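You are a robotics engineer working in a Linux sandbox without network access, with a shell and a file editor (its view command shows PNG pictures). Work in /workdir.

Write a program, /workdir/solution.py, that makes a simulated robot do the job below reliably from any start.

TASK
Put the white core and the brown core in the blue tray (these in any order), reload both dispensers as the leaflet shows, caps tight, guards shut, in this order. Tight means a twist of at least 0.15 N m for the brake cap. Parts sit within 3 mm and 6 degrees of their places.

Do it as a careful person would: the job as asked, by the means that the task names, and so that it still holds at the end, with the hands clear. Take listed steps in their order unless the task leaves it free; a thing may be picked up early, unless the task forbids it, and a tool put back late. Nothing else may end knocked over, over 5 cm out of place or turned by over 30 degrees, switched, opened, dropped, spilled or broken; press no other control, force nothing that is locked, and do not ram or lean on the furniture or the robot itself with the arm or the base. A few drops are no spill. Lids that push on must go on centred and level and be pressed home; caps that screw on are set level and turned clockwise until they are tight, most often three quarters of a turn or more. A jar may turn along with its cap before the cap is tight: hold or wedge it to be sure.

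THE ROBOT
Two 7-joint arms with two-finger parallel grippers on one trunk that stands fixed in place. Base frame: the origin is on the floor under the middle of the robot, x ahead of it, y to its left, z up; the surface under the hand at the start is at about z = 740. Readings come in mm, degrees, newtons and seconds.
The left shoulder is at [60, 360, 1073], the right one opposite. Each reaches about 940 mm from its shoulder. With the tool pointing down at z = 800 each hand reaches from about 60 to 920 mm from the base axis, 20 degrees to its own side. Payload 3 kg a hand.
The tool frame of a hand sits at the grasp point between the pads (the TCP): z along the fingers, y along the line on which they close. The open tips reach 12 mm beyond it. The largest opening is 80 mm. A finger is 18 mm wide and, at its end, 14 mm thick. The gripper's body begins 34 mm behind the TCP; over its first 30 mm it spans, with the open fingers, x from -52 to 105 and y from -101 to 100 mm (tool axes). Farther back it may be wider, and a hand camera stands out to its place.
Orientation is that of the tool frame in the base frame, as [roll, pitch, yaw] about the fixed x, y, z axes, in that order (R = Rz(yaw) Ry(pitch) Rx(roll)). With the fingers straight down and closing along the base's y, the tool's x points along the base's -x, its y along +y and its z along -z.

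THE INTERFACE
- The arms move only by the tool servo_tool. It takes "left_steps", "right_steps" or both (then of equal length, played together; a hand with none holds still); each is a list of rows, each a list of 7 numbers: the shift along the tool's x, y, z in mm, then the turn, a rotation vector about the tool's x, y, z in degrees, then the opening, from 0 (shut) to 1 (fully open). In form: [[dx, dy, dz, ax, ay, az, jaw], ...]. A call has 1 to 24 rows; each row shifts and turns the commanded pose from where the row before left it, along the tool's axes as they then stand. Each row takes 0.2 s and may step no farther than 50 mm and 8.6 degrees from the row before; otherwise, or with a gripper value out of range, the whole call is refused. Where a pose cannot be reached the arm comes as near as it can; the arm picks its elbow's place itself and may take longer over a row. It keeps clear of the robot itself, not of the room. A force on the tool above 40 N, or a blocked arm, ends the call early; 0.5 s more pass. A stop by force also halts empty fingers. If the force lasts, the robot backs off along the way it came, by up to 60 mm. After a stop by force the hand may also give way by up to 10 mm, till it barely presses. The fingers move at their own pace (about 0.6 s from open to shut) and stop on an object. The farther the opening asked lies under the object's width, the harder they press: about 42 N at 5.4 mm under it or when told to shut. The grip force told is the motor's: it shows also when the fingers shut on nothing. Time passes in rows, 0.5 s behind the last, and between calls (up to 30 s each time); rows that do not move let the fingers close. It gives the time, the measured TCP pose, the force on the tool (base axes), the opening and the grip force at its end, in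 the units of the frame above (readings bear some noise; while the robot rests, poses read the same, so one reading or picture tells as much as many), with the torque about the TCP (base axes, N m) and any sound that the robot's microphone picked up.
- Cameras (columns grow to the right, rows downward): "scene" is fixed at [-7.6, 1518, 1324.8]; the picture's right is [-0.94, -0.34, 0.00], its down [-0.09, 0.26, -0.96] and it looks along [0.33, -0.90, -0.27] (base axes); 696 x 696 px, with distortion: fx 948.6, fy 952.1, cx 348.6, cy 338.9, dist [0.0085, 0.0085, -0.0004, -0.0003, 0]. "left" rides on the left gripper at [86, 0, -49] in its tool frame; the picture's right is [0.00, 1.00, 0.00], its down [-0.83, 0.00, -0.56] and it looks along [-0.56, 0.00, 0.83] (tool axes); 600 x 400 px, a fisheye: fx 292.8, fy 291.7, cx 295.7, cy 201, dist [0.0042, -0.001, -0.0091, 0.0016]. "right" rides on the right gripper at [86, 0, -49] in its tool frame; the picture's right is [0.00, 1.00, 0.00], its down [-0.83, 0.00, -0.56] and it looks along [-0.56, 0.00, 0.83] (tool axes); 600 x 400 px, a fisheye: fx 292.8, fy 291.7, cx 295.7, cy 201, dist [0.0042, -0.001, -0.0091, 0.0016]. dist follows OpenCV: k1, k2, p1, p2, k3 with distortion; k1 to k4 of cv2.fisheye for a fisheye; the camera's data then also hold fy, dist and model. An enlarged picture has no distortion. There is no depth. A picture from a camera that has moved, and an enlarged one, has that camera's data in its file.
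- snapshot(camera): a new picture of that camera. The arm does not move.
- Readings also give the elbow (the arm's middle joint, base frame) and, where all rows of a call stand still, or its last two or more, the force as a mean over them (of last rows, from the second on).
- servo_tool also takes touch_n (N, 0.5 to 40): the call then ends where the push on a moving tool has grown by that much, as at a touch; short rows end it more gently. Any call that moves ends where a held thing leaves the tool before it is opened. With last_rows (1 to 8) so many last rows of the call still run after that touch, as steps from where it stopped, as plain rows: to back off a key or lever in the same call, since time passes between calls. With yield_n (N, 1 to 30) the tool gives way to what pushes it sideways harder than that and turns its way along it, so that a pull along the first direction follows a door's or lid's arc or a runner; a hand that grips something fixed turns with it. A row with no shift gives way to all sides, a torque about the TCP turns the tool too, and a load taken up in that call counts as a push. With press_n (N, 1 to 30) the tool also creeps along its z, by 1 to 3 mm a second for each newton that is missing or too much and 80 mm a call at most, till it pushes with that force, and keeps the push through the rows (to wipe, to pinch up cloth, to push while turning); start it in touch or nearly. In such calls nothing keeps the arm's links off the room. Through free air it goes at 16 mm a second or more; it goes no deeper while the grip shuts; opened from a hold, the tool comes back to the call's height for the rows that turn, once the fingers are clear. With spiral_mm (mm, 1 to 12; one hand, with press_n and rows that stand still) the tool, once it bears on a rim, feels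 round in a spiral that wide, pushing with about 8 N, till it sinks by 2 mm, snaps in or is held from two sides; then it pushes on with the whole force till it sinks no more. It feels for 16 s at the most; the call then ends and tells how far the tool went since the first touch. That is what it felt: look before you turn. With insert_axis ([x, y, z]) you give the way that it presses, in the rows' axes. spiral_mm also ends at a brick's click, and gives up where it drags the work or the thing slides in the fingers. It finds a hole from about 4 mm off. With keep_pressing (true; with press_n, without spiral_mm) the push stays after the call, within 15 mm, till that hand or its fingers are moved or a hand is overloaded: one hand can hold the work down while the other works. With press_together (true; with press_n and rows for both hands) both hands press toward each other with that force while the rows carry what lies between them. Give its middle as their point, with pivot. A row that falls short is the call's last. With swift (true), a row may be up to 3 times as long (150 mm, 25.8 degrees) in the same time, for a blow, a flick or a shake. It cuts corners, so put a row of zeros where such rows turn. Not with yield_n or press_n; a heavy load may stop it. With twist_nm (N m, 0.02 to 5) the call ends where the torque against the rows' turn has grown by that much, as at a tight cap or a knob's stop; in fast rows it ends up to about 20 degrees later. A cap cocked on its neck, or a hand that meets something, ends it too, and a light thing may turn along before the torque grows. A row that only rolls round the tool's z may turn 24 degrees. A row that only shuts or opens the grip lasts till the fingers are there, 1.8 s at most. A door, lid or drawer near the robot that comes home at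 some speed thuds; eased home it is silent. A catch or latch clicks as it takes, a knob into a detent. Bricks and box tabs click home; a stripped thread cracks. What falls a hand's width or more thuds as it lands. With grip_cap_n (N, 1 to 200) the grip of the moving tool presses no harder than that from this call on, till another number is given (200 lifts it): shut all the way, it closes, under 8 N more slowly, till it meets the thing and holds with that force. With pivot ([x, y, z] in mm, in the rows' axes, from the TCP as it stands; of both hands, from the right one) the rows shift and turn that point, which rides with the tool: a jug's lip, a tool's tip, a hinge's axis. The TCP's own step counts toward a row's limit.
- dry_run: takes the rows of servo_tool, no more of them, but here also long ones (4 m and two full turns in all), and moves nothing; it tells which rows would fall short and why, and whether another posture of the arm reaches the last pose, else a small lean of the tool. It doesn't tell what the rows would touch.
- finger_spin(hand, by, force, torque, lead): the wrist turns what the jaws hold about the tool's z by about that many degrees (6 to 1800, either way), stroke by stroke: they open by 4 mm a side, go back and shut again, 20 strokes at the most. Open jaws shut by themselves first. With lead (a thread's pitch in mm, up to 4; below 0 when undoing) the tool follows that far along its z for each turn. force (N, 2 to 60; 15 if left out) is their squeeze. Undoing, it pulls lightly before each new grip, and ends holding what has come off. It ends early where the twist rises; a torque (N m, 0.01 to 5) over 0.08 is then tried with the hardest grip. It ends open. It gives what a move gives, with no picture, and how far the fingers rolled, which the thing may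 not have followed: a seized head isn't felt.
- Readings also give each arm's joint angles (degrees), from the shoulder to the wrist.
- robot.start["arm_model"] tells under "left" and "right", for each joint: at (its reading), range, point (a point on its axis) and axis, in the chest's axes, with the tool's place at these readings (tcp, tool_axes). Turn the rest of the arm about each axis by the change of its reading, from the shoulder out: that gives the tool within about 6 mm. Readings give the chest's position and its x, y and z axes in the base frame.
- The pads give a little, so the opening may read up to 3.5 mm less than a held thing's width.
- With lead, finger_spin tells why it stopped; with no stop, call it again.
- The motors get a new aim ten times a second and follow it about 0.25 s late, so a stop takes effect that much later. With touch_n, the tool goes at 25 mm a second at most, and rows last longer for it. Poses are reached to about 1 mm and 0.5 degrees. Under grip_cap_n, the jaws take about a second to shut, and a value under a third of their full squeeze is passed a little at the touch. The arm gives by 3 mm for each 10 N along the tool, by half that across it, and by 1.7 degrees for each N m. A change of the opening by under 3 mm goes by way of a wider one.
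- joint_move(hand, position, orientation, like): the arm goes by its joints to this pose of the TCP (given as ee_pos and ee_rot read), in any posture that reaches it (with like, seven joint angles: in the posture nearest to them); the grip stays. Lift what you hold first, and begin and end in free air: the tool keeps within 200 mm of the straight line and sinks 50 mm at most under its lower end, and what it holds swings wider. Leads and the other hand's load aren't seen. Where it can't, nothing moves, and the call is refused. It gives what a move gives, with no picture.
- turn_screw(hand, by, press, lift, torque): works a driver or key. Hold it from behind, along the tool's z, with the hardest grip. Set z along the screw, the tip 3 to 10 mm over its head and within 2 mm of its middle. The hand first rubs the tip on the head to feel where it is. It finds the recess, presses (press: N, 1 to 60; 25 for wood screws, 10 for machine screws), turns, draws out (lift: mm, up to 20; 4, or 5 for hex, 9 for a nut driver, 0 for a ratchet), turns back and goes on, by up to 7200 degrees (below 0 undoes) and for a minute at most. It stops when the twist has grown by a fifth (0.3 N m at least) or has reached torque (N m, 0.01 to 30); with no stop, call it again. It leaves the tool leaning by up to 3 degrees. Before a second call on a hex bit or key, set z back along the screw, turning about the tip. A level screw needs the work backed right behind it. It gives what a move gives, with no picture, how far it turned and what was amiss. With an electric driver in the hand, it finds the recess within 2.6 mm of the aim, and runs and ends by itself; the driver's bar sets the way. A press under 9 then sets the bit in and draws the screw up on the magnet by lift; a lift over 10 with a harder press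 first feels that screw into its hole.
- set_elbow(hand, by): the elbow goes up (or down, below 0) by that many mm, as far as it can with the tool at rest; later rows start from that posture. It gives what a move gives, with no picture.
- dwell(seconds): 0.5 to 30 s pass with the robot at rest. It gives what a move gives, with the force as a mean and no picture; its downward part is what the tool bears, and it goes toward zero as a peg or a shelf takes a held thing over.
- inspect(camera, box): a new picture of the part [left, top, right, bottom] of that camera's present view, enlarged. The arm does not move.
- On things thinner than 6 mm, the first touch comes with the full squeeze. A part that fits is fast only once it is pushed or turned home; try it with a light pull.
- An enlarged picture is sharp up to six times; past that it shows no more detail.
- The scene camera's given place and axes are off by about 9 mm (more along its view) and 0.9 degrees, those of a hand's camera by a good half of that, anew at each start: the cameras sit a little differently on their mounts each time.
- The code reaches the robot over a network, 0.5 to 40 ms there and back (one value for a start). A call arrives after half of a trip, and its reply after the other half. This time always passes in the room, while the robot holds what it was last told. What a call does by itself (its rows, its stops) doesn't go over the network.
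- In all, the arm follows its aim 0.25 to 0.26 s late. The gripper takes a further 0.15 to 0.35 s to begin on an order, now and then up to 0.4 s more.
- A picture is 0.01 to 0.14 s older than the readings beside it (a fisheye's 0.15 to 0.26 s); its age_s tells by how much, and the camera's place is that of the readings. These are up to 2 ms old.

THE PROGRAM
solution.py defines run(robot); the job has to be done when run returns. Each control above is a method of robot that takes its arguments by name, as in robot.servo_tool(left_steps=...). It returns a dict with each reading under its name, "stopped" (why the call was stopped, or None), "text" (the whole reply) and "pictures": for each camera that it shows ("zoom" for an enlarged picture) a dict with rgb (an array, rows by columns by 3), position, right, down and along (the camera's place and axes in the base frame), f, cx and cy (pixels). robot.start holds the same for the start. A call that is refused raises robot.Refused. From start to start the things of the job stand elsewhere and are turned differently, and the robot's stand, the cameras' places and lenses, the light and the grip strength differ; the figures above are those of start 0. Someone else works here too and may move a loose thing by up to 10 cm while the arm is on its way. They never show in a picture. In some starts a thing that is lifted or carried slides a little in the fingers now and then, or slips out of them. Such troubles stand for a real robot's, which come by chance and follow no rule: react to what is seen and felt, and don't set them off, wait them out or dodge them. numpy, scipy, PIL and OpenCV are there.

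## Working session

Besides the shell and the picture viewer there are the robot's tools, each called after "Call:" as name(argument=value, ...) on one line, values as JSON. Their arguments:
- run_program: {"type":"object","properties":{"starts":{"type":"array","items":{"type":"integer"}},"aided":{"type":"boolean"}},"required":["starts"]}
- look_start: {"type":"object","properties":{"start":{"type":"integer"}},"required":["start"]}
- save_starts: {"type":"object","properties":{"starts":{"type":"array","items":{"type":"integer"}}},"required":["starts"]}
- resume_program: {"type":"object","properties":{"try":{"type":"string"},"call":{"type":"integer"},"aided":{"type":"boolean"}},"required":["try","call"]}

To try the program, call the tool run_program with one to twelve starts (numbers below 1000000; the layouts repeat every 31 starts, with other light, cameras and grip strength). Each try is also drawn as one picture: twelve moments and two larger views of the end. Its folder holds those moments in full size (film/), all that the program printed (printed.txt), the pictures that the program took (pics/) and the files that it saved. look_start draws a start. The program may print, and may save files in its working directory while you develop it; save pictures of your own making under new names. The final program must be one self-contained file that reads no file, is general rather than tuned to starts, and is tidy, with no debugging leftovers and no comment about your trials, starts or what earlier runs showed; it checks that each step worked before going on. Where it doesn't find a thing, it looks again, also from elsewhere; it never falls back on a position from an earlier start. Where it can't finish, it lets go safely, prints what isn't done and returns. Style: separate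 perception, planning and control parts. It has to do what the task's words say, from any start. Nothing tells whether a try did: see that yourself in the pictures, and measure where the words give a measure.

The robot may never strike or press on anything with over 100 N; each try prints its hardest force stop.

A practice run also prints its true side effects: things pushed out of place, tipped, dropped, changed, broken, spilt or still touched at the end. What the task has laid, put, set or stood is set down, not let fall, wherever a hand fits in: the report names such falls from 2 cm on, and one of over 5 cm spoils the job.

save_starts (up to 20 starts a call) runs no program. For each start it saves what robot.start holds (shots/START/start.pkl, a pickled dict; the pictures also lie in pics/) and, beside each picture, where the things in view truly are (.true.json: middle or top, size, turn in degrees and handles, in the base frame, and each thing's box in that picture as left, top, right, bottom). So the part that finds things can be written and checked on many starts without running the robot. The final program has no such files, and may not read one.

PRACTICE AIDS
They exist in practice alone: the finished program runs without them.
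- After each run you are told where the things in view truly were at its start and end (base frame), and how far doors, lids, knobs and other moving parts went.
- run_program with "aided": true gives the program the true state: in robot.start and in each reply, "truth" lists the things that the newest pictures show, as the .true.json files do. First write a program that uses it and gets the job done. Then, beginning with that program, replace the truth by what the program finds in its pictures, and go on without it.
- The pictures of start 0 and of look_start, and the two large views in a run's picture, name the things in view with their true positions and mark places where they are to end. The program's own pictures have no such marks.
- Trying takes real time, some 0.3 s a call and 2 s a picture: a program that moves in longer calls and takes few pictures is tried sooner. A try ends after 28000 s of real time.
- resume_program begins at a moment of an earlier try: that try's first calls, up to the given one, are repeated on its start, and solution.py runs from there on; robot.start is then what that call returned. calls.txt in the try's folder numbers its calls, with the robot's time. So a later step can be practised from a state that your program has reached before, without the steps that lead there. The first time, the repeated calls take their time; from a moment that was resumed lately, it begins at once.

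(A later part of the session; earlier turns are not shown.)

```bash
cd /workdir && cat src/g_*.py src/h_*.py
```

```text
# ======================================================================== planning: reach and room

MARGINS = {2: np.inf, 4: 1.0, 7: 0.3, 12: 0.1}  # with what it costs for a point of the hand to come within them
DETOUR_HEIGHT, HIGHEST = 170.0, 480.0  # of the tool over the table: from where a way round is sought, and at most
TRAVEL_HEIGHT = 72.0  # over the table: clears every loose thing, wherever it stands
SLIDE_ROOM = 14.0  # kept under a load besides the margins, since it may slide down in the fingers


class Reach:
    """Where one arm can put its tool."""

    def __init__(self, shoulder):
        self.shoulder, self.side = shoulder, np.sign(shoulder[1])
        self.caution = 0.0  # grows where the arm has fallen short

    def middle_yaw(self, T):
        """The tool's yaw there with the wrist in the middle of its roll."""
        return bearing(apply(T, (0, 0, -207)) - self.shoulder) - 45 * self.side

    def unwound_yaw(self, T):
        return self.middle_yaw(T) + wrap(tool_yaw(T) - self.middle_yaw(T))

    def spare(self, T):
        """What is left of the arm's stretch (mm), swing or wrist roll (degrees); below 0 it is out of reach."""
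        to_shoulder = self.shoulder - apply(T, (0, 0, -207))
        sideways = to_shoulder - (to_shoulder @ T[:3, 2]) * T[:3, 2]
        stretch = np.linalg.norm(to_shoulder - 88 * unit(sideways))
        swing = 62 - self.side * bearing(-to_shoulder * [1, -1, 1])
        roll = 142 - abs(wrap(tool_yaw(T) - self.middle_yaw(T)))
        return min(713 - stretch, stretch - 270, 2 * swing, roll) - self.caution

    def line(self, a, b, step, turn):
        """Poses along the straight way from a (left out) to b, turning the way that the wrist allows."""
        yaw_a, yaw_b = self.unwound_yaw(a), self.unwound_yaw(b)
        rest = rot("z", -yaw_a) @ a[:3, :3]
        tip = rotvec(rest.T @ rot("z", -yaw_b) @ b[:3, :3])
        count = np.ceil(max(np.linalg.norm(b[:3, 3] - a[:3, 3]) / step,
                            (abs(yaw_b - yaw_a) + np.linalg.norm(tip)) / turn, 1))
        return [pose(a[:3, 3] + f * (b[:3, 3] - a[:3, 3]),
                     rot("z", yaw_a + f * (yaw_b - yaw_a)) @ rest @ from_rotvec(f * tip))
                for f in np.arange(1, count + 1) / count]


@lru_cache(maxsize=None)
def hand_points(opening):
    """Points on the surface of the hand and wrist, in the tool frame."""
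    points = [WRIST]
    for i, block in enumerate(hand_boxes(opening)):
        spacing = 4.5 if i < 6 else 9 if i < 10 else 25
        x, y, z = (np.linspace(a, b, int((b - a) / spacing) + 2) for a, b in block)
        cube = np.stack(np.meshgrid(x, y, z[-5:], indexing="ij"), -1)
        skin = np.ones(cube.shape[:3], bool)
        skin[1:-1, 1:-1, :-1] = False
        points.append(cube[skin])
    return np.vstack(points)


def grown(heights, margin):
    return cv2.dilate(heights.astype(np.float32), cv2.getStructuringElement(cv2.MORPH_ELLIPSE, (2 * margin + 1,) * 2))


class Relief:
    """A height map of the table with some solids on it, grown by each of the safety margins."""

    def __init__(self, scene, solids):
        self.scene, self.grid = scene, Grid((150, -750), (1200, 800), 1.0)
        self.ground = np.maximum(self.grid.heights(scene.fixed([BOARD_SLAB, RACK])), scene.table_z)
        low = self.grid.heights(scene.fixed(BOARD_STOPS + RACK_PINS) + list(solids))
        tall = self.grid.heights(scene.fixed(LEAFLET + [WALL]))
        self.tops = np.maximum(low, tall)
        self.maps = {m: grown(np.maximum(self.ground, self.tops + m / 2), m) for m in MARGINS}
        self.passing = np.maximum(grown(np.maximum(self.ground, low + 6), 12), grown(tall, min(MARGINS)))

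    @classmethod
    def around(cls, scene, *left_out):
        """Of everything that stands on the table but these things."""
        standing = [t for t in scene.things if t.pose is not None and not (t.held or (t.base and t.base.held))]
        return cls(scene, [solid for thing in standing if thing not in left_out for solid in thing.solids()])

    def at_sill(self, points):
        local = apply(inv(self.scene.board), points)
        return np.any((local[:, 0] > SILL_X) & (local[:, 2] > SILL_Z))

    def lift_needed(self, points, heights):
        """How far these points must rise to be clear of a height map; below 0 they are."""
        return float((heights[self.grid.cells(points)] - points[:, 2]).max())

    def grazes(self, points):
        """Whether these points come near to anything."""
        return self.at_sill(points) or self.lift_needed(points, self.maps[max(MARGINS)]) > 0

    def crowding(self, points):
        """What it costs to have the hand's points here; infinite where they or their way down would touch something."""
        if self.at_sill(points + (8, 0, 110)):
            return np.inf
        cells = self.grid.cells(points)
        near = {m: np.count_nonzero(self.maps[m][cells] > points[:, 2]) for m in MARGINS}
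        return sum(MARGINS[m] * np.sqrt(count) for m, count in near.items() if count)


def safe_height(relief, T, points):
    """The lowest height of the tool at which it, with these points, can pass over this place."""
    points = apply(T, points)
    return T[2, 3] + max(relief.lift_needed(points, relief.passing) + SLIDE_ROOM,
                         relief.scene.table_z + TRAVEL_HEIGHT - points[:, 2].min())


def plan_route(reach, relief, start, goal, points):
    """Corners of a way from start to goal: up, across at a safe height, and down."""
    def lifted(T, height):
        return raised(T, max(0, height - T[2, 3]))

    def plan(way):
        samples = [start] + [T for a, b in zip(way, way[1:]) for T in reach.line(a, b, 12, 5)]
        height = max(safe_height(relief, T, points) for T in samples)
        samples = [lifted(T, height) for T in samples]
        short = max(-reach.spare(T) for T in samples)
        risk = 10 * max(0, short - 8) + 30 * sum(relief.grazes(apply(T, points)) for T in samples)
        return Plan(cost=max(height, min(start[2, 3], goal[2, 3])) + len(samples) + risk, risk=risk, height=height,
                    corners=[lifted(T, height) for T in way] + [goal])

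    best = plan([start, goal])
    if best.risk or best.height > relief.scene.table_z + DETOUR_HEIGHT:
        a, b = start[:3, 3], goal[:3, 3]
        for p, back in ((a + b) / 2, 0), ((a + b) / 2, 80), ((a + b) / 2, 160), (a, 170), (b, 170):
            via = p - back * unit([*(p - reach.shoulder)[:2], 0])
            best = cheapest([best, plan([start, pose(via, start[:3, :3]), pose(via, goal[:3, :3]), goal])])
    if best.height > relief.scene.table_z + HIGHEST:
        raise Trouble("there is no free way for the arm")
    return best.corners


def viewpoint(point, span, yaw, lean):
    """The tool pose whose camera sees a point from `span` away, clear of the fingers."""
    R = pointing_down(yaw, lean)
    return pose(point - span * R @ rot("y", -20) @ UP - R @ CAMERA_MOUNT[:3, 3], R)


def plan_look(reach, relief, point, span, yaw, lean, hand):
    """A pose for a picture of a point, as near to the wished span, yaw and lean as reach and room allow."""
    for turn, tip, back in sorted(product(range(-180, 180, 15), range(-60, 61, 5), (0, 20, 40)),
                                  key=lambda c: abs(c[0]) / 4 + abs(c[1]) + c[2] / 10):
        T = viewpoint(point, span + back, yaw + turn, lean + tip)
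        if (-36 < lean + tip < 42 and reach.spare(T) > 0 and safe_height(relief, T, hand) <= T[2, 3]
                and not relief.grazes(apply(T, hand))):
            return T
    return None


# Camera spots (x, y, yaw, lean) in the board's frame that cover the table, and others for a second look.
OVERVIEWS = ({"left": ((-170, 200, 0, 20), (-170, 440, 0, 20), (10, 450, 0, 5)),
              "right": ((-170, -130, 0, 20), (-170, -360, 0, 20), (10, -330, 0, 5))},
             {"left": ((-40, 130, -90, 0), (-200, 260, -90, 0), (-130, 520, -90, 10), (90, 500, -45, 0)),
              "right": ((-40, -50, 90, 0), (-200, -170, 90, 0), (-130, -420, 90, 10), (90, -400, 45, 0))})


# ======================================================================== planning: grips, places, pushes

LEANS = (0, 10, -10, 20, -20, 25, -25, 30, -30, 35, 40)


class Grip:
    """How a kind of part is pinched: where in its frame, with what opening, and how wide it is there.

    Where room is short, the fingers may take it higher up, or come down aside and draw it to their middle.
    """

    def __init__(self, point, opening, width, higher=(0,), aside=(0,)):
        self.point, self.opening, self.width = np.array(point, float), opening, width
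        self.higher, self.aside = higher, aside


GRIPS = {"core": Grip((0, 40.2, 28), 16, 4.7, higher=(0, 4, 8)),
         "roll": Grip((0, 49, 28), 34, 22),
         "roller": Grip((0, 0, 29), 27, 16, higher=(0, 4, 9)),
         "cap": Grip((0, 0, 16.5), 40, 29.5, aside=(0, 10, -10, 20, -20)),
         "dispenser": Grip((0, 0, 40), 24, 13.5)}
BY_ITS_ENDS = Grip((0, 0, ROLLER_HEIGHT / 2), 46, 35)  # a lying roller that has no room for a finger at its side
RUN_IN = 28.0  # how far the fingers come in along a leaning thing's axis


def tip_depth(lean):
    """How far under the TCP the fingertips reach."""
    return TIP * np.cos(np.radians(lean)) + 9 * abs(np.sin(np.radians(lean)))


def holds(thing):
    """The ways to hold an upright thing, as (cost, tool pose in its frame)."""
    grip = GRIPS[thing.kind]
    for yaw, lean, higher in product((0,) if thing.kind in ("roller", "cap") else (180, 0), LEANS, grip.higher):
        cost = (lean / 12) ** 2 + higher / 2
        if thing.kind == "dispenser":
            # The camera has the best view from over the nose, but must not dip onto it.
            cost += 12 if yaw == 0 else np.inf if lean < -10 else 0
        yield cost, pose(grip.point + UP * (higher + tip_depth(lean) - TIP), pointing_down(yaw, lean))


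def cheapest(plans):
    """The plan that costs least, or None if none can be carried out."""
    return min((plan for plan in plans if plan and plan.cost < np.inf), key=lambda plan: plan.cost, default=None)


def pose_cost(reach, relief, T, opening, least_spare=0.0):
    spare = min(reach.spare(T), reach.spare(raised(T, TRAVEL_HEIGHT)))
    if spare < least_spare:
        return np.inf
    return relief.crowding(apply(T, hand_points(opening))) + (max(0.0, 40 - spare) / 20) ** 2


def tool_poses(thing, places, hold):
    """The tool poses for a thing that is held in this way at one of these places."""
    turns = [flat(0, 0, 0, yaw) @ hold for yaw in (range(0, 360, 6) if thing.round else (0,))]
    return [place @ turn for place, turn in product(places, turns)]


def plan_placing(reach, relief, thing, goal, hold):
    """The tool's pose with a held thing in its seat, and how far above that the fingers must stay."""
    opening = GRIPS[thing.kind].opening
    return cheapest(Plan(cost=pose_cost(reach, relief, raised(T, above), opening) + above, pose=T, above=above)
                    for T in tool_poses(thing, goal.places(relief.scene, thing), hold) if reach.spare(T) > -5
                    for above in range(0, goal.slide + 1, 4))


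def pick_at(reach, relief, thing, T, cost, aside=0, grip=None):
    """The plan to take a thing with the tool at pose T."""
    grip = grip or GRIPS[thing.kind]
    opening, last = grip.opening + 2 * abs(aside), T @ pose((0, aside, 0))
    way_in = [last] if thing.lies() or tilt_of(thing.pose) < 3 else [shifted(last, RUN_IN * thing.pose[:3, 2]), last]
    cost += max(pose_cost(reach, relief, corner, opening) for corner in way_in) + abs(aside) / 2
    return Plan(cost=cost, reach=reach, pose=T, way_in=way_in, opening=opening, grip=grip)


def plan_pick(reaches, relief, thing, goal):
    """How to take an upright thing so that the same grip sets it down at a goal."""
    best = None
    for (cost, hold), reach in product(sorted(holds(thing), key=lambda h: h[0]), reaches):
        if best and best.cost <= cost:
            break
        taking = cheapest(pick_at(reach, relief, thing, T, cost, aside) for T in tool_poses(thing, [thing.pose], hold)
                          if reach.spare(T) > 0 for aside in GRIPS[thing.kind].aside)
        placing = taking and cheapest([best, taking]) is taking and plan_placing(reach, relief, thing, goal, hold)
        if placing:
            taking.cost += placing.cost
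            best = cheapest([best, taking])
    return best


def low_pick(reach, relief, roller, T, cost, grip):
    """The plan to take a lying roller with the tool as near to pose T as what is under the fingertips allows."""
    hand = apply(T, hand_points(grip.opening))
    rise = max(0.0, relief.lift_needed(hand, relief.maps[min(MARGINS)]) + 1.2)
    return pick_at(reach, relief, roller, raised(T, rise), cost + rise, grip=grip) if rise < 6 else None


def plan_pick_lying(reaches, relief, roller):
    """How to take a lying roller by one end, with the other end left free."""
    plans = []
    for reach, sign, offset, extra in product(reaches, (1, -1), (13, 10, 7, 4, 0), (0, 10, -10, 20)):
        free_end = sign * roller.pose[:3, 2]
        R = pointing_down(bearing(free_end), angle_between(free_end, UP) - 90 + extra)
        T = pose(roller.middle() - offset * free_end - 3 * R[:, 2], R)
        plans.append(low_pick(reach, relief, roller, T, 13 - offset + abs(extra) / 2, GRIPS["roller"]))
    return cheapest(plans)


def plan_pick_by_ends(reaches, relief, roller):
    """How to take a lying roller between its two ends."""
    plans = []
    for reach, sign, offset, lean in product(reaches, (1, -1), (0, 4, -4, 7, -7), LEANS):
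        axis = sign * roller.pose[:3, 2]
        R = pointing_down(bearing(axis) - 90, lean)
        R = turn_between(R[:, 1], axis) @ R
        T = pose(roller.middle() + offset * R[:, 0] - 3 * R[:, 2], R)
        plans.append(low_pick(reach, relief, roller, T, abs(offset) / 2 + (lean / 12) ** 2, BY_ITS_ENDS))
    return cheapest(plans)


def plan_handover(scene, giver, roller_in_hand):
    """Tool poses of the hand that shows a roller's free end and of the hand that takes it there, end on."""
    show = pose((min(500.0, scene.board[0, 3] - 60), 0, scene.table_z + 130), pointing_down(-90 * giver.side, -45))
    roller = show @ roller_in_hand
    free_end = roller[:3, 2] * np.sign(roller[:3, 2] @ -show[:3, 0])
    R = pointing_down(90 * giver.side, -45)
    centre = apply(roller, UP * ROLLER_HEIGHT / 2)
    past_pads = max(24 - (centre - show[:3, 3]) @ free_end, GRIPS["roller"].point[2] - ROLLER_HEIGHT / 2)
    return show, pose(centre + past_pads * free_end, turn_between(R[:, 2], -free_end) @ R)


class Goal:
    """Where a thing is to go: its seats in the frame of a base thing (or of the robot, with no base).

    entry is the height over the seat at which it first meets something, play how far off it may sit,
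    and slide how far it can slide home by itself.
    """

    def __init__(self, name, base, seats, entry, play, snug=False, slide=0):
        self.name, self.base, self.seats = name, base, seats
        self.entry, self.play, self.snug, self.slide = entry, play, snug, slide

    def seats_now(self):
        if self.base is None:
            return self.seats
        return [] if self.base.pose is None else [self.base.pose @ seat for seat in self.seats]

    def places(self, scene, thing):
        """The seats that no other such thing has taken."""
        taken = [t.pose[:3, 3] for t in scene.others(thing) if t.kind == thing.kind and t.done]
        return [T for T in self.seats_now() if all(gap_xy(T[:3, 3], p) > thing.radius for p in taken)]

    def met(self, thing):
        P = thing.pose
        if P is None or thing.held or tilt_of(P) > (6 if thing.round else 3):
            return False
        return any(gap_xy(T[:3, 3], P[:3, 3]) <= self.play and abs(T[2, 3] - P[2, 3]) < 5.5
                   and (thing.round or abs(wrap(yaw_of(T) - yaw_of(P))) < 3) for T in self.seats_now())


def plan_twist(reaches, relief, cap):
    """How to take a cap from straight above, with the wrist in the middle of its roll."""
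    knob = pose(apply(cap.pose, GRIPS["cap"].point + 2.5 * UP), pointing_down(0))
    return cheapest(pick_at(reach, relief, cap, pose(knob[:3, 3], pointing_down(reach.middle_yaw(knob))), 0)
                    for reach in reaches)


def plan_centring(reach, dispenser, T):
    """The tool's pose, at the height of T, at which a pinch on the cap draws a dispenser to the middle of its nest."""
    nest = dispenser.goal.seats[0]
    return max((pose((*nest[:2, 3], T[2, 3]), pointing_down(yaw_of(nest) + turn)) for turn in (90, -90)),
               key=lambda across: -abs(wrap(tool_yaw(across) - reach.middle_yaw(across))))


def nest_solids(scene, colour):
    """What a dispenser covers in its nest, however far its guard swings open."""
    guards = [apply(guard_frame(angle), solid) for angle in range(40, 96, 5) for solid in GUARD]
    return [apply(scene.nest(colour), solid) for solid in SOLIDS["dispenser"] + guards]


def in_nest(scene, dispenser):
    """Loose things that stand where a dispenser is to go, or too near it."""
    rim = skin_points(nest_solids(scene, dispenser.colour))[:, :2]
    return [t for t in scene.others(dispenser) if t.round and not t.done and t.base is not dispenser
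            and np.linalg.norm(rim - t.middle()[:2], axis=1).min() < t.radius + 10]


def loose_neighbours(scene, thing):
    """The things near to one that may be moved, nearest first."""
    gaps = {t: gap_xy(t.middle(), thing.middle()) - t.radius - thing.radius for t in scene.others(thing)}
    return [t for t in sorted(gaps, key=gaps.get) if gaps[t] < 100 and t.kind in GRIPS and not t.done]


def free_places(scene, relief, reaches, thing, keep_free, count=5):
    """Level places with room for a thing; first those that both arms reach, near to where it was."""
    taken = (relief.tops > 0) | (cv2.morphologyEx(relief.ground, cv2.MORPH_GRADIENT, np.ones((3, 3))) > 0)
    table = np.zeros(relief.grid.shape, np.uint8)
    relief.grid.fill(table, apply(scene.board, TABLE_TOP), 1)
    for solid in [*keep_free, apply(scene.board, RACK)]:
        relief.grid.fill(table, solid, 0)
    room = cv2.distanceTransform(table * ~taken, cv2.DIST_L2, 5)
    options = []
    for row, column in np.argwhere(room[::8, ::8] > thing.radius) * 8:
        foot = relief.grid.place(row, column, float(relief.ground[row, column]))
        place = pose(foot - thing.middle(np.eye(4)) * [1, 1, 0])
        stretch = max(gap_xy(foot, reach.shoulder) for reach in reaches)
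        options.append((max(stretch, 760) + 0.1 * distance(place, thing.last_pose)
                        - 2 * min(room[row, column] - thing.radius, 25), place))
    places = []
    for _, place in sorted(options, key=lambda option: option[0]):
        if len(places) < count and all(gap_xy(place[:3, 3], p[:3, 3]) > 25 for p in places):
            places.append(place)
    return places


def guard_stroke(dispenser, R, along, depth, angles):
    """Tool poses with axes R at which the shut fingertips just touch a guard's outer face.

    They do so `along` from its hinge and reach `depth` under its top.
    """
    stroke = []
    for angle in angles:
        guard = dispenser.pose @ guard_frame(angle)
        hand = hand_points(0.0) @ R.T @ guard[:3, :3]
        z = GUARD_TOP - depth - hand[:, 2].min()
        tips = hand[hand[:, 2] + z < GUARD_TOP + 1]
        face = np.interp(along - tips[:, 1], -GUARD_FACE[:, 1], GUARD_FACE[:, 0])
        stroke.append(pose(apply(guard, ((face - tips[:, 0]).max(), -along, z)), R))
    return stroke


def plan_guard_push(reaches, scene, dispenser, until):
    """The tool's poses for a push that starts behind a guard and swings it to this angle."""
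    others = [solid for t in scene.others(dispenser) for solid in t.solids()]
    relief = Relief(scene, others + [apply(dispenser.pose, solid) for solid in SOLIDS["dispenser"]])
    ways = [Plan(cost=(lean / 12) ** 2 + abs(along - 70) / 20 + (13 - depth) / 2 + (14 - behind) / 2,
                 first=dispenser.guard + np.degrees(behind / along),
                 stroke=partial(guard_stroke, dispenser, pointing_down(yaw, lean), along, depth))
            for yaw, lean, along, depth, behind
            in product(range(0, 360, 15), (0, 10, -10, 20, -20, 28, 35, 42), (60, 85, 112, 120), (13, 7), (14, 6))]
    best = None
    for way in sorted(ways, key=lambda plan: plan.cost):
        if best and best.cost <= way.cost:
            break
        samples = way.stroke(np.linspace(way.first, max(until, 15), 5))
        best = cheapest([best] + [Plan(cost=way.cost + max(pose_cost(reach, relief, T, 0.0, -4) for T in samples),
                                       reach=reach, way=way) for reach in reaches])
    if best:
        best.poses = best.way.stroke([*np.arange(best.way.first, max(until, 26), -3.0), *np.arange(25, until - 1, -1)])
    return best
```

```bash
cd /workdir && cat src/i_*.py
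```

```text
# ======================================================================== control

ROWS_PER_CALL = 24
ROW_TURN = 8.3
FULL_SQUEEZE, LIGHT_SQUEEZE, BEARING_DOWN = 200.0, 10.0, 5.0  # N


class Rig:
    """The robot with its latest readings."""

    def __init__(self, robot):
        self.robot, self.reading = robot, robot.start
        self.arms = (Arm(self, "left"), Arm(self, "right"))

    def other(self, arm):
        return self.arms[1 - self.arms.index(arm)]

    def arm_of(self, reach):
        return next(arm for arm in self.arms if arm.reach is reach)

    def call(self, control, **arguments):
        """Use one of the robot's controls; returns why it stopped early, if it did."""
        try:
            self.reading = getattr(self.robot, control)(**arguments)
        except self.robot.Refused as refusal:
            raise Trouble(f"the robot refused ({refusal})") from None
        stopped = self.reading["stopped"]
        if stopped and "left the tool" in stopped:
            raise Dropped("it slipped out of the fingers")
        return stopped


class Arm:
    """One arm with its gripper and camera, and the thing that it holds."""

    def __init__(self, rig, side):
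        self.rig, self.side, self.mount = rig, side, CAMERA_MOUNT
        start = rig.reading
        chest = pose(start["chest position"], np.array(start["chest axes"]).T)
        self.reach = Reach(apply(chest, start["arm_model"][side]["point"][0]))
        self.aim, self.opening, self.squeeze = self.pose, FULL_OPENING, FULL_SQUEEZE  # as last commanded
        self.load = self.in_hand = self.grip = None
        self.upright_posture = [float(angle) for angle in self.read("joint angles")]

    def read(self, name):
        return np.asarray(self.rig.reading[f"{self.side}_{name}"], float)

    @property
    def pose(self):
        return pose(self.read("ee_pos"), rot("xyz", self.read("ee_rot")))

    @property
    def width(self):
        return float(self.read("width"))

    def wound(self, limit):
        """Whether the arm is empty and its upper arm has twisted by more than this, toward its joints' ends."""
        return self.load is None and abs(self.read("joint angles")[2]) > limit

    def unwind(self):
        """Bring the elbow back up; the tool swings about, so it has to be in free air."""
        self.rig.call("joint_move", hand=self.side, position=self.read("ee_pos").tolist(),
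                      orientation=self.read("ee_rot").tolist(), like=self.upright_posture)
        self.aim = self.pose

    def path(self, corners, step, rests=True):
        """Poses, one for each row, from where the tool is aimed through these corners."""
        path = [self.aim]
        for corner in corners:
            if len(path) == 1 or not np.allclose(corner, path[-1], atol=0.01):
                path += self.reach.line(path[-1], corner, step, ROW_TURN) + [corner] * rests
        return path[1:]

    def play(self, path, **options):
        """Follow these poses; True if a touch that was asked for ended that."""
        for first in range(0, len(path), ROWS_PER_CALL):
            poses = [self.aim] + path[first:first + ROWS_PER_CALL]
            changes = [inv(a) @ b for a, b in zip(poses, poses[1:])]
            rows = [[float(v) for v in (*T[:3, 3], *rotvec(T[:3, :3]), self.opening / FULL_OPENING)] for T in changes]
            try:
                stopped = self.rig.call("servo_tool", **{f"{self.side}_steps": rows}, **options)
            finally:
                self.aim = self.aim_after(poses)
            if stopped and not {"touch_n", "twist_nm"} & set(options):
                raise Trouble(f"the {self.side} arm was stopped ({stopped})")
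            if stopped:
                return True
        return False

    def aim_after(self, poses):
        """The commanded pose after a call along these poses."""
        if "commanded pose is now the measured one" in self.rig.reading["text"]:
            return self.pose
        if self.rig.reading["stopped"]:
            poses = [poses[0]] + [T for a, b in zip(poses, poses[1:]) for T in self.reach.line(a, b, 0.2, 0.2)]
            poses = [min(poses, key=lambda T: distance(T, self.pose))]
        return poses[-1] if distance(poses[-1], self.pose) < 6 else self.pose

    def move(self, *corners, step=45.0):
        """Through free air."""
        for _ in range(2):
            self.play(self.path(corners, step))
            corners = corners[-1:]
            if distance(self.pose, corners[0]) < 6:
                return
        self.reach.caution += 8
        raise Trouble(f"the {self.side} arm fell short")

    def settle(self, T):
        """Come exactly over a place that is near."""
        for _ in range(3):
            self.move(T, step=10.0)
            if gap_xy(self.pose[:3, 3], T[:3, 3]) < 0.9:
                return
            self.aim = shifted(self.aim, 0.6 * (self.pose - T)[:3, 3])

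    def lift(self, height):
        self.move(raised(self.aim, height), step=10.0)

    def feel(self, *corners, force=4.0, step=5.0, rests=True):
        """Slowly, up to a touch; True if there was one."""
        return self.play(self.path(corners, step, rests), touch_n=force)

    def fingers(self, opening, squeeze=FULL_SQUEEZE):
        change = {} if squeeze == self.squeeze else {"grip_cap_n": squeeze}
        self.opening, self.squeeze = opening, squeeze
        self.play([self.aim] * 2, **change)

    def pinch(self, grip, squeeze=FULL_SQUEEZE):
        opening = self.opening
        self.fingers(0.0, squeeze)
        if abs(self.width - grip.width) > 3.5:
            self.fingers(opening)
            raise Trouble("the fingers did not shut on it")

    def twist(self, T):
        """Turn what the fingers hold while bearing down on it, so that its base stays put; True if it resists."""
        return self.play(self.path([T], 5.0), press_n=BEARING_DOWN, twist_nm=0.12)

    def wrench(self, torque):
        """Turn on clockwise in small steps, with the full grip; True once the wrist feels this torque."""
        self.fingers(0.0)
        for _ in range(14):
            self.play([self.aim @ pose(R=rot("z", 0.8))] * 2, press_n=BEARING_DOWN)
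            if self.read("wrist_torque")[2] >= torque:
                return True
        return False

    def snapshot(self):
        self.rig.call("dwell", seconds=0.5)  # a picture is older than the readings, so the arm must have come to rest
        picture = self.rig.robot.snapshot(camera=self.side)["pictures"][self.side]
        return View(picture, self.pose, self.mount, self.width)

    def points(self):
        """Points on the hand and its load, in the tool frame."""
        if self.load is None:
            return hand_points(5 * round(max(self.opening, self.width) / 5))
        return np.vstack([hand_points(5 * round(self.width / 5)), skin_points(self.load.solids(self.in_hand))])

    def take(self, thing, planned, grip):
        """Shut the fingers on a thing, for which this tool pose was planned."""
        self.pinch(grip)
        self.load, self.in_hand, self.grip = thing, inv(planned) @ thing.pose, grip
        self.in_hand[[0, 2], 3] = (inv(self.pose) @ thing.pose)[[0, 2], 3]  # along y the pads draw it to their middle
        thing.held, thing.base, thing.turned = True, None, 0.0

    def release(self):
        thing, self.load = self.load, None
        thing.held = False
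        self.fingers(self.grip.opening)
```

```bash
cd /workdir && cat src/j_*.py
```

```text
# ======================================================================== skills

CAP_TORQUE = 0.3  # N m; twice what counts as tight
CAP_STROKE, CAP_THREAD = 190.0, 1150.0  # degrees in one stroke and from loose to tight
GUARD_PUSHED, GUARD_SHUT = 4.0, 10.0
# Where to feel for the way in, away from the camera and across it: a picture tells the first less well.
PROBES = ((0, 0), (1.4, 0), (-1.4, 0), (0, 1.4), (0, -1.4), (2.8, 0), (-2.8, 0))


class Worker:
    """Looks, picks, places, screws and pushes with the rig, and keeps the scene up to date."""

    def __init__(self, rig):
        self.rig, self.scene = rig, None
        self.reaches = [arm.reach for arm in rig.arms]

    # ---- getting about

    def trust_reach(self):
        for reach in self.reaches:
            reach.caution = 0.0

    def go(self, arm, T):
        route = plan_route(arm.reach, Relief.around(self.scene), arm.aim, T, arm.points())
        arm.move(*route, step=45.0 if arm.load is None else 28.0)

    def park(self, arm):
        aside = pose((380, 480 * arm.reach.side, self.scene.table_z + 290), pointing_down(0))
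        if distance(arm.pose, aside) > 20:
            self.go(arm, aside)
        if arm.wound(25):
            arm.unwind()

    def travel(self, arm, T):
        self.park(self.rig.other(arm))
        if arm.wound(55):
            self.park(arm)
        self.go(arm, T)

    def hover(self, arm, T):
        """Go to a safe height straight over a tool pose."""
        height = safe_height(Relief.around(self.scene), T, arm.points())
        self.travel(arm, raised(T, max(height - T[2, 3], 30)))

    # ---- looking

    def snapshot(self, arm):
        if arm.load is not None:
            self.scene.move(arm.load, arm.pose @ arm.in_hand)
        return arm.snapshot()

    def look(self, arm, point, span, yaw, lean=10):
        """A list with a view of this point from `span` away, or an empty one if the arm cannot get one."""
        T = plan_look(arm.reach, Relief.around(self.scene), point, span, yaw, lean, arm.points())
        if T is None:
            return []
        self.travel(arm, T)
        return [self.snapshot(arm)]

    def overview(self, arm, spots):
        """Views from high over the arm's side of the table; spots are (x, y, yaw, lean) in the board's frame."""
        views = []
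        for x, y, yaw, lean in spots:
            R = pointing_down(yaw, lean)
            T = pose(apply(self.scene.board, (x, y, 320)) - R @ CAMERA_MOUNT[:3, 3], R)
            if arm.reach.spare(T) > 0:
                self.travel(arm, T)
                views.append(self.snapshot(arm))
        return views

    def survey(self, spots):
        return [view for arm in self.rig.arms for view in self.overview(arm, spots[arm.side])]

    def get_bearings(self):
        """Find the board, fit the cameras' mounts on it, and find the loose things."""
        for x, y in ((520, 190), (620, 170), (420, 260)):
            first = []
            for arm in self.rig.arms:
                arm.move(pose((x, y * arm.reach.side, TABLE_Z + 280), pointing_down(0)))
                first.append([arm.snapshot()])
            board = find_board(sum(first, []))
            if board is not None:
                break
        else:
            raise Lost("the board with the nests is not to be seen")
        self.scene, wide = Scene(board), []
        for arm, views in zip(self.rig.arms, first):
            side = arm.reach.side
            for yaw, lean in ((-80, 0), (-165, -5), (-45, -20), (0, 20), (60, -5)):
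                views += self.look(arm, apply(board, (30, 95 + 25 * side, 0)), 270, yaw * side, lean)
            wide.append(self.overview(arm, OVERVIEWS[0][arm.side]))
        fit, mounts = calibrate(first, board)
        if fit.share < ENOUGH:
            raise Lost("the cameras do not agree on the board")
        self.scene.board = fit.pose
        for arm, mount, views in zip(self.rig.arms, mounts, wide):
            arm.mount = mount
            for view in views:
                view.pose = view.tool @ mount
        views = sum(first + wide, [])
        update_scene(self.scene, views, self.scene.things)
        if missing := [thing for thing in self.scene.things if thing.pose is None]:
            update_scene(self.scene, views + self.survey(OVERVIEWS[1]), missing)

    def nearer_arm(self, point):
        holding = [arm for arm in self.rig.arms if arm.load is not None]
        return min(holding or self.rig.arms, key=lambda arm: gap_xy(arm.reach.shoulder, point))

    def search(self, thing):
        """Find a thing that is not known: about where it was last, then all over the table."""
        if thing.pose is None and thing.last_pose is not None:
            point = np.array([*thing.middle(thing.last_pose)[:2], self.scene.table_z + 20])
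            arm = self.nearer_arm(point)
            if arm.load is None:
                arm.opening = FULL_OPENING
            middle = arm.reach.middle_yaw(pose(point, pointing_down(0)))
            views = sum((self.look(arm, point, 290, middle + turn) for turn in (-100, 0, 100)), [])
            if views:
                update_scene(self.scene, views, [thing])
        for spots in OVERVIEWS:
            if thing.pose is None:
                update_scene(self.scene, self.survey(spots), [thing])
        if thing.pose is None:
            raise Lost(f"{thing} is nowhere to be seen")

    def find_strays(self):
        """Find what has been lost from sight, so that nothing is moved or set down blindly."""
        for thing in self.scene.things:
            if thing.last_pose is not None:
                self.search(thing)

    def check(self, arm, thing):
        """Look at a thing that has just been handled, and at what carries it."""
        both = [t for t in (thing, thing.base) if t is not None]
        point = np.mean([t.middle() for t in both], axis=0)
        views = self.look(arm, point, 210, tool_yaw(arm.aim)) or [self.snapshot(arm)]
        update_scene(self.scene, views, both, settling=[thing])

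    # ---- picking

    def reach_for(self, thing, plan):
        """Bring the open fingers round a thing after a last look from above; returns the arm and its grip's pose."""
        arm = self.rig.arm_of(plan.reach)
        before = {t: t.pose for t in self.scene.things if t.pose is not None}
        arm.opening = plan.opening
        self.hover(arm, plan.way_in[0])
        update_scene(self.scene, [self.snapshot(arm)], [thing])
        if thing.pose is None or any(gap_xy(t.middle(), t.middle(was)) > 8 for t, was in before.items()):
            raise Trouble("things are not where they were")
        motion = thing.motion_since(before[thing])
        if np.linalg.norm(rotvec(motion[:3, :3])) > 10:
            raise Trouble("it has turned")
        way_in = [motion @ T for T in plan.way_in]
        arm.settle(raised(way_in[0], arm.aim[2, 3] - way_in[0][2, 3] - 3))
        if arm.feel(*way_in) and arm.pose[2, 3] > way_in[-1][2, 3] + 3:
            raise Trouble("the fingers met something on the way down")
        return arm, motion @ plan.pose

    def pick(self, thing, plan):
        """Take a thing and lift it; returns the arm that holds it."""
        try:
            arm, T = self.reach_for(thing, plan)
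            arm.take(thing, T, plan.grip)
        except Trouble:
            thing.pose = None  # calls for a new look
            raise
        arm.lift(45)
        return arm

    def plan_taking(self, thing, goal, *gone):
        """A grip that gets a thing to its goal, or else to a place from which another grip can."""
        relief = Relief.around(self.scene, thing, *gone)
        if thing.lies():
            return plan_pick_lying(self.reaches, relief, thing) or plan_pick_by_ends(self.reaches, relief, thing)
        return (plan_pick(self.reaches, relief, thing, goal)
                or plan_pick(self.reaches, relief, thing, self.waiting_place(thing)))

    def make_room(self, thing, goal):
        """Move a neighbour away that keeps the hands from a thing."""
        around = [apply(pose(thing.middle()), disc(110, 0, 0))]
        for other in loose_neighbours(self.scene, thing):
            place = self.waiting_place(other, around)
            if self.plan_taking(thing, goal, other) and self.plan_taking(other, place):
                return self.carry(other, place)
        thing.pose = None  # calls for a new look
        raise Trouble("no hand can get at it")

    def hand_over(self, giver):
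        """Pass a roller that was taken lying, end on, to the other hand; returns that arm."""
        roller = giver.load
        taker = self.rig.other(giver)
        show, take = plan_handover(self.scene, giver.reach, giver.in_hand)
        self.travel(giver, raised(show, 3))
        giver.settle(show)
        taker.opening = GRIPS["roller"].opening + 6
        self.go(taker, take @ pose((0, 0, -110)))
        taker.move(take @ pose((0, 0, -35)), step=20.0)
        try:
            if taker.feel(take) and distance(taker.pose, take) > 4:
                raise Trouble("the hands did not meet")
            held = giver.pose @ giver.in_hand
            self.scene.move(roller, held @ END_OVER_END if held[:3, 2] @ take[:3, 2] > 0 else held)
            taker.take(roller, take, giver.grip)
        except Trouble:
            taker.move(take @ pose((0, 0, -110)), step=20.0)
            raise
        giver.release()
        roller.held = True
        giver.move(giver.aim @ pose((0, 0, -90)), step=15.0)
        return taker

    # ---- placing

    def waiting_place(self, thing, keep_free=()):
        """Somewhere for a thing to stand meanwhile, clear of the nests and of these solids."""
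        nests = [solid for colour in NEST_Y for solid in nest_solids(self.scene, colour)]
        places = free_places(self.scene, Relief.around(self.scene, thing), self.reaches, thing, [*nests, *keep_free])
        return Goal("a free place", None, places, 0.0, 10.0)

    def sight(self, arm, goal, T):
        """Before the tool goes to pose T: see how the load sits in the fingers and where its goal is."""
        thing, target = arm.load, apply(T @ arm.in_hand, UP * goal.entry)
        for turn in (0, 90, -90):
            views = self.look(arm, target, 160, tool_yaw(T) + turn, tool_lean(T)) or [self.snapshot(arm)]
            fit = fit_in_hand(self.scene, thing, views[0])
            if fit.share > ENOUGH:
                break
        else:
            raise Trouble("it hangs askew in the fingers")
        arm.in_hand = inv(views[0].tool) @ fit.pose
        self.scene.move(thing, fit.pose)
        update_scene(self.scene, views, [goal.base])
        if goal.base is not None:
            self.search(goal.base)
            if goal.base.goal is not None and not goal.base.done:
                raise Trouble(f"{goal.base} has left its nest")

    def set_down(self, arm, goal):
        """Seat the arm's load at a goal and let go; False if the arm cannot get it there."""
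        def placing():
            return plan_placing(arm.reach, Relief.around(self.scene), thing, goal, inv(arm.in_hand))

        thing = arm.load
        for _ in range(3):
            if (plan := placing()) is None:
                return False
            self.sight(arm, goal, plan.pose)
            if (plan := placing()) is None:
                return False
            self.hover(arm, plan.pose)
            if not arm.feel(raised(plan.pose, goal.entry + 8)) and self.lower(arm, plan, goal):
                self.scene.move(thing, plan.pose @ arm.in_hand)
                thing.base = goal.base
                arm.release()
                arm.lift(40)
                self.check(arm, thing)
                return True
        raise Trouble(f"it does not go into {goal.name}")

    def lower(self, arm, plan, goal):
        """Lower the load until it is borne, or as near to that as the fingers have room; True if it went in.

        A load that is more than half way in is not drawn out again, since that could lift what it sits on.
        """
        def short():
            return arm.pose[2, 3] - plan.pose[2, 3] - plan.above

        across, depth = unit(plan.pose[:3, 1] * [1, 1, 0]), goal.entry - plan.above
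        for away, aside in PROBES if goal.snug else PROBES[:1]:
            T = shifted(plan.pose, away * np.cross(across, UP) + aside * across)
            end = raised(T, plan.above or -9)
            arm.settle(raised(T, goal.entry + 5))
            touched = arm.feel(end, step=4.0)
            for force in (7.0, 11.0):
                if 2.5 < short() < depth - 5:
                    arm.feel(end, force=force)
            if short() < max(3, min(depth / 2, depth - 5)) and (touched or plan.above):
                return True
            arm.move(raised(T, goal.entry + 7), step=10.0)
            if not touched:
                break
        return False

    def carry(self, thing, goal):
        """Take a thing to a goal, or do what brings that nearer."""
        plan = self.plan_taking(thing, goal)
        if plan is None:
            return self.make_room(thing, goal)
        arm = self.pick(thing, plan)
        if plan.grip is BY_ITS_ENDS:
            return self.empty_hands()
        if thing.lies():
            arm = self.hand_over(arm)
        if not (self.set_down(arm, goal) or self.set_down(arm, self.waiting_place(thing))):
            raise Trouble("there is no place for it")

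    def put_aside(self, arm):
        """Lower the load onto a free place until it is borne: upright if the grip allows, else as it hangs."""
        thing, held = arm.load, arm.pose @ arm.in_hand
        under = np.array([*thing.middle(held)[:2], np.vstack(thing.solids(held))[:, 2].min() - 5])
        placing = partial(plan_placing, arm.reach, Relief.around(self.scene), thing, self.waiting_place(thing))
        if plan := placing(inv(arm.in_hand)) or placing(shifted(arm.pose, -under)):
            self.hover(arm, raised(plan.pose, 20))
        arm.feel(raised(arm.aim, self.scene.table_z - arm.aim[2, 3]))

    def empty_hands(self, dropped=False):
        """Let go of what is still held, which then has to be found anew."""
        for arm in self.rig.arms:
            if (thing := arm.load) is not None:
                if not dropped:
                    with suppress(Trouble):
                        self.put_aside(arm)
                self.scene.move(thing, arm.pose @ arm.in_hand)
                arm.release()
                thing.pose = None

    def stand_clear(self):
        self.empty_hands()
        for arm in self.rig.arms:
            self.park(arm)

    # ---- caps and guards

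    def tighten(self, cap):
        """Screw a cap on; True once it is tight."""
        plan = plan_twist(self.reaches, Relief.around(self.scene, cap), cap)
        if plan is None:
            raise Trouble("no hand can turn it")
        arm, T = self.reach_for(cap, plan)
        tight = any(self.stroke(arm, cap, T) for _ in range(10))
        if tight:
            self.scene.move(cap, cap.base.pose @ flat(0, 0, CAP_DOWN))
            arm.settle(plan_centring(arm.reach, cap.base, T))
            arm.pinch(plan.grip, LIGHT_SQUEEZE)
            arm.fingers(plan.opening)
        arm.lift(40)
        return tight

    def stroke(self, arm, cap, T):
        """One stroke of the wrist about the tool pose T; True if the cap is tight after it.

        The grip is light, so that it slips before it can wrench the dispenser out of its nest.
        """
        first, last = (T @ pose(R=rot("z", angle)) for angle in (-CAP_STROKE / 2, CAP_STROKE / 2))
        arm.move(pose(T[:3, 3], arm.aim[:3, :3]), first)
        arm.pinch(GRIPS["cap"], LIGHT_SQUEEZE)
        try:
            resists = arm.twist(last)
            if resists and cap.turned < CAP_THREAD / 2:
                arm.twist(first)  # too early: it may be cocked, and turning it back lets it drop level
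            cap.turned += arm.reach.unwound_yaw(first) - arm.reach.unwound_yaw(arm.pose)
            return cap.turned > (CAP_THREAD / 2 if resists else CAP_THREAD + CAP_STROKE) and arm.wrench(CAP_TORQUE)
        finally:
            arm.fingers(GRIPS["cap"].opening)
            arm.aim = arm.pose

    def look_at_guard(self, dispenser):
        """True if a new picture shows the guard shut."""
        arm = self.nearer_arm(dispenser.middle())
        views = self.look(arm, apply(dispenser.pose, (55, -45, 30)), 250, tool_yaw(arm.aim)) or [self.snapshot(arm)]
        update_scene(self.scene, views, [dispenser])
        self.search(dispenser)
        angle = guard_angle(dispenser, views)
        dispenser.guard = dispenser.guard if angle is None else angle
        return angle is not None and angle <= GUARD_SHUT

    def push_guard(self, dispenser):
        """Ease a guard shut, or part of the way if one push cannot do it."""
        for stroke in (180, 25, 10):
            until = max(dispenser.guard - stroke, GUARD_PUSHED)
            if plan := plan_guard_push(self.reaches, self.scene, dispenser, until):
                break
        else:
            raise Trouble("no hand can get behind the guard")
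        arm = self.rig.arm_of(plan.reach)
        arm.opening = 0.0
        self.hover(arm, plan.poses[0])
        if arm.feel(plan.poses[0]):
            raise Trouble("the fingers met something on the way down")
        arm.feel(*plan.poses[1:], force=6.0, rests=False)
        reached = int(np.argmin([distance(T, arm.pose) for T in plan.poses]))
        arm.move(plan.poses[max(reached - 6, 0)], step=5.0)


# ======================================================================== the job

ROLL_FOR = {"teal": "red", "orange": "yellow"}
GOES = 12  # at one step


class Placing:
    """A step that brings one of some like things to a goal."""

    def __init__(self, name, choice, goal):
        self.name, self.choice, self.goal, self.thing = name, choice, goal, None

    def done(self):
        return self.thing is not None and self.thing.done

    def work(self, worker):
        if self.goal.base is not None:
            worker.search(self.goal.base)
        if self.thing is None:
            seat = self.goal.seats_now()[0]
            self.thing = min((t for t in self.choice if t.goal is None),
                             key=lambda t: np.inf if t.pose is None else distance(t.pose, seat))
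            self.thing.goal = self.goal
        worker.search(self.thing)
        if self.done():
            return
        in_the_way = in_nest(worker.scene, self.thing) if self.thing.kind == "dispenser" else []
        if in_the_way:
            worker.carry(in_the_way[0], worker.waiting_place(in_the_way[0]))
        else:
            worker.carry(self.thing, self.goal)


class Tightening:
    def __init__(self, name, placing):
        self.name, self.placing, self.tight = name, placing, False

    def done(self):
        return self.tight

    def work(self, worker):
        self.tight = worker.tighten(self.placing.thing)


class Shutting:
    def __init__(self, name, dispenser):
        self.name, self.dispenser, self.shut = name, dispenser, False

    def done(self):
        return self.shut

    def work(self, worker):
        self.shut = worker.look_at_guard(self.dispenser)
        if not self.shut and self.dispenser.done:
            worker.push_guard(self.dispenser)


def job_steps(scene):
    """The cores, then the leaflet's steps in their order."""
    def mounting(what, choice, dispenser, place, seat, top, slide=0):
        goal = Goal(f"its place on the {place}", dispenser, [flat(*seat)], top - seat[2], 5, snug=True, slide=slide)
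        return Placing(f"{what} onto {dispenser}", choice, goal)

    tray = Goal("the tray", scene.tray, [flat(x, 0, TRAY_FLOOR) for x in (-48, 48)], TRAY_HEIGHT - TRAY_FLOOR, 12,
                slide=8)
    steps = [Placing(f"{core} into the tray", [core], tray) for core in scene.cores]
    for d in scene.dispensers:
        nest = Goal("its nest", None, [scene.nest(d.colour)], 9, 5, snug=True)
        steps.append(Placing(f"{d} into its nest", [d], nest))
    for d in scene.dispensers:
        steps.append(mounting("a roller", scene.rollers, d, "pin", (*PIN, SEAT_Z), PIN_TOP, slide=16))
    for d in scene.dispensers:
        rolls = [roll for roll in scene.rolls if roll.colour == ROLL_FOR[d.colour]]
        steps.append(mounting(rolls[0], rolls, d, "hub", (0, 0, SEAT_Z), HUB_TOP))
    for d in scene.dispensers:
        steps.append(mounting("a cap", scene.caps, d, "stud", (0, 0, CAP_SEAT), STUD_TOP))
        steps.append(Tightening(f"the cap of {d} tight", steps[-1]))
    return steps + [Shutting(f"the guard of {d} shut", d) for d in scene.dispensers]


def work_through(worker, steps):
    """Always work on the first step that is not done, so that one that has come undone is mended."""
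    goes, last, trouble = Counter(), None, None
    while True:
        try:
            worker.empty_hands(isinstance(trouble, Dropped))
            trouble = None
            worker.find_strays()
            step = next((s for s in steps if not s.done()), None)
            if step is None:
                return
            if step is not last:
                print(f"Working on: {step.name}")
                worker.trust_reach()
            last = step
            goes[step] += 1
            step.work(worker)
        except Trouble as met:
            print(f"Trouble: {met}")
            trouble = met
            goes[Trouble] += 1
        if goes[last] > GOES or goes[Trouble] > 4 * GOES:
            raise Lost("too many tries came to nothing")


def run(robot):
    worker, steps = Worker(Rig(robot)), []
    try:
        worker.get_bearings()
        steps = job_steps(worker.scene)
        work_through(worker, steps)
        print("All done.")
    except (Trouble, Lost) as trouble:
        print(f"Stopped: {trouble}. Not done:", "; ".join(s.name for s in steps if not s.done()) or "the whole job")
    if worker.scene is not None:
        with suppress(Trouble):
            worker.stand_clear()
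```

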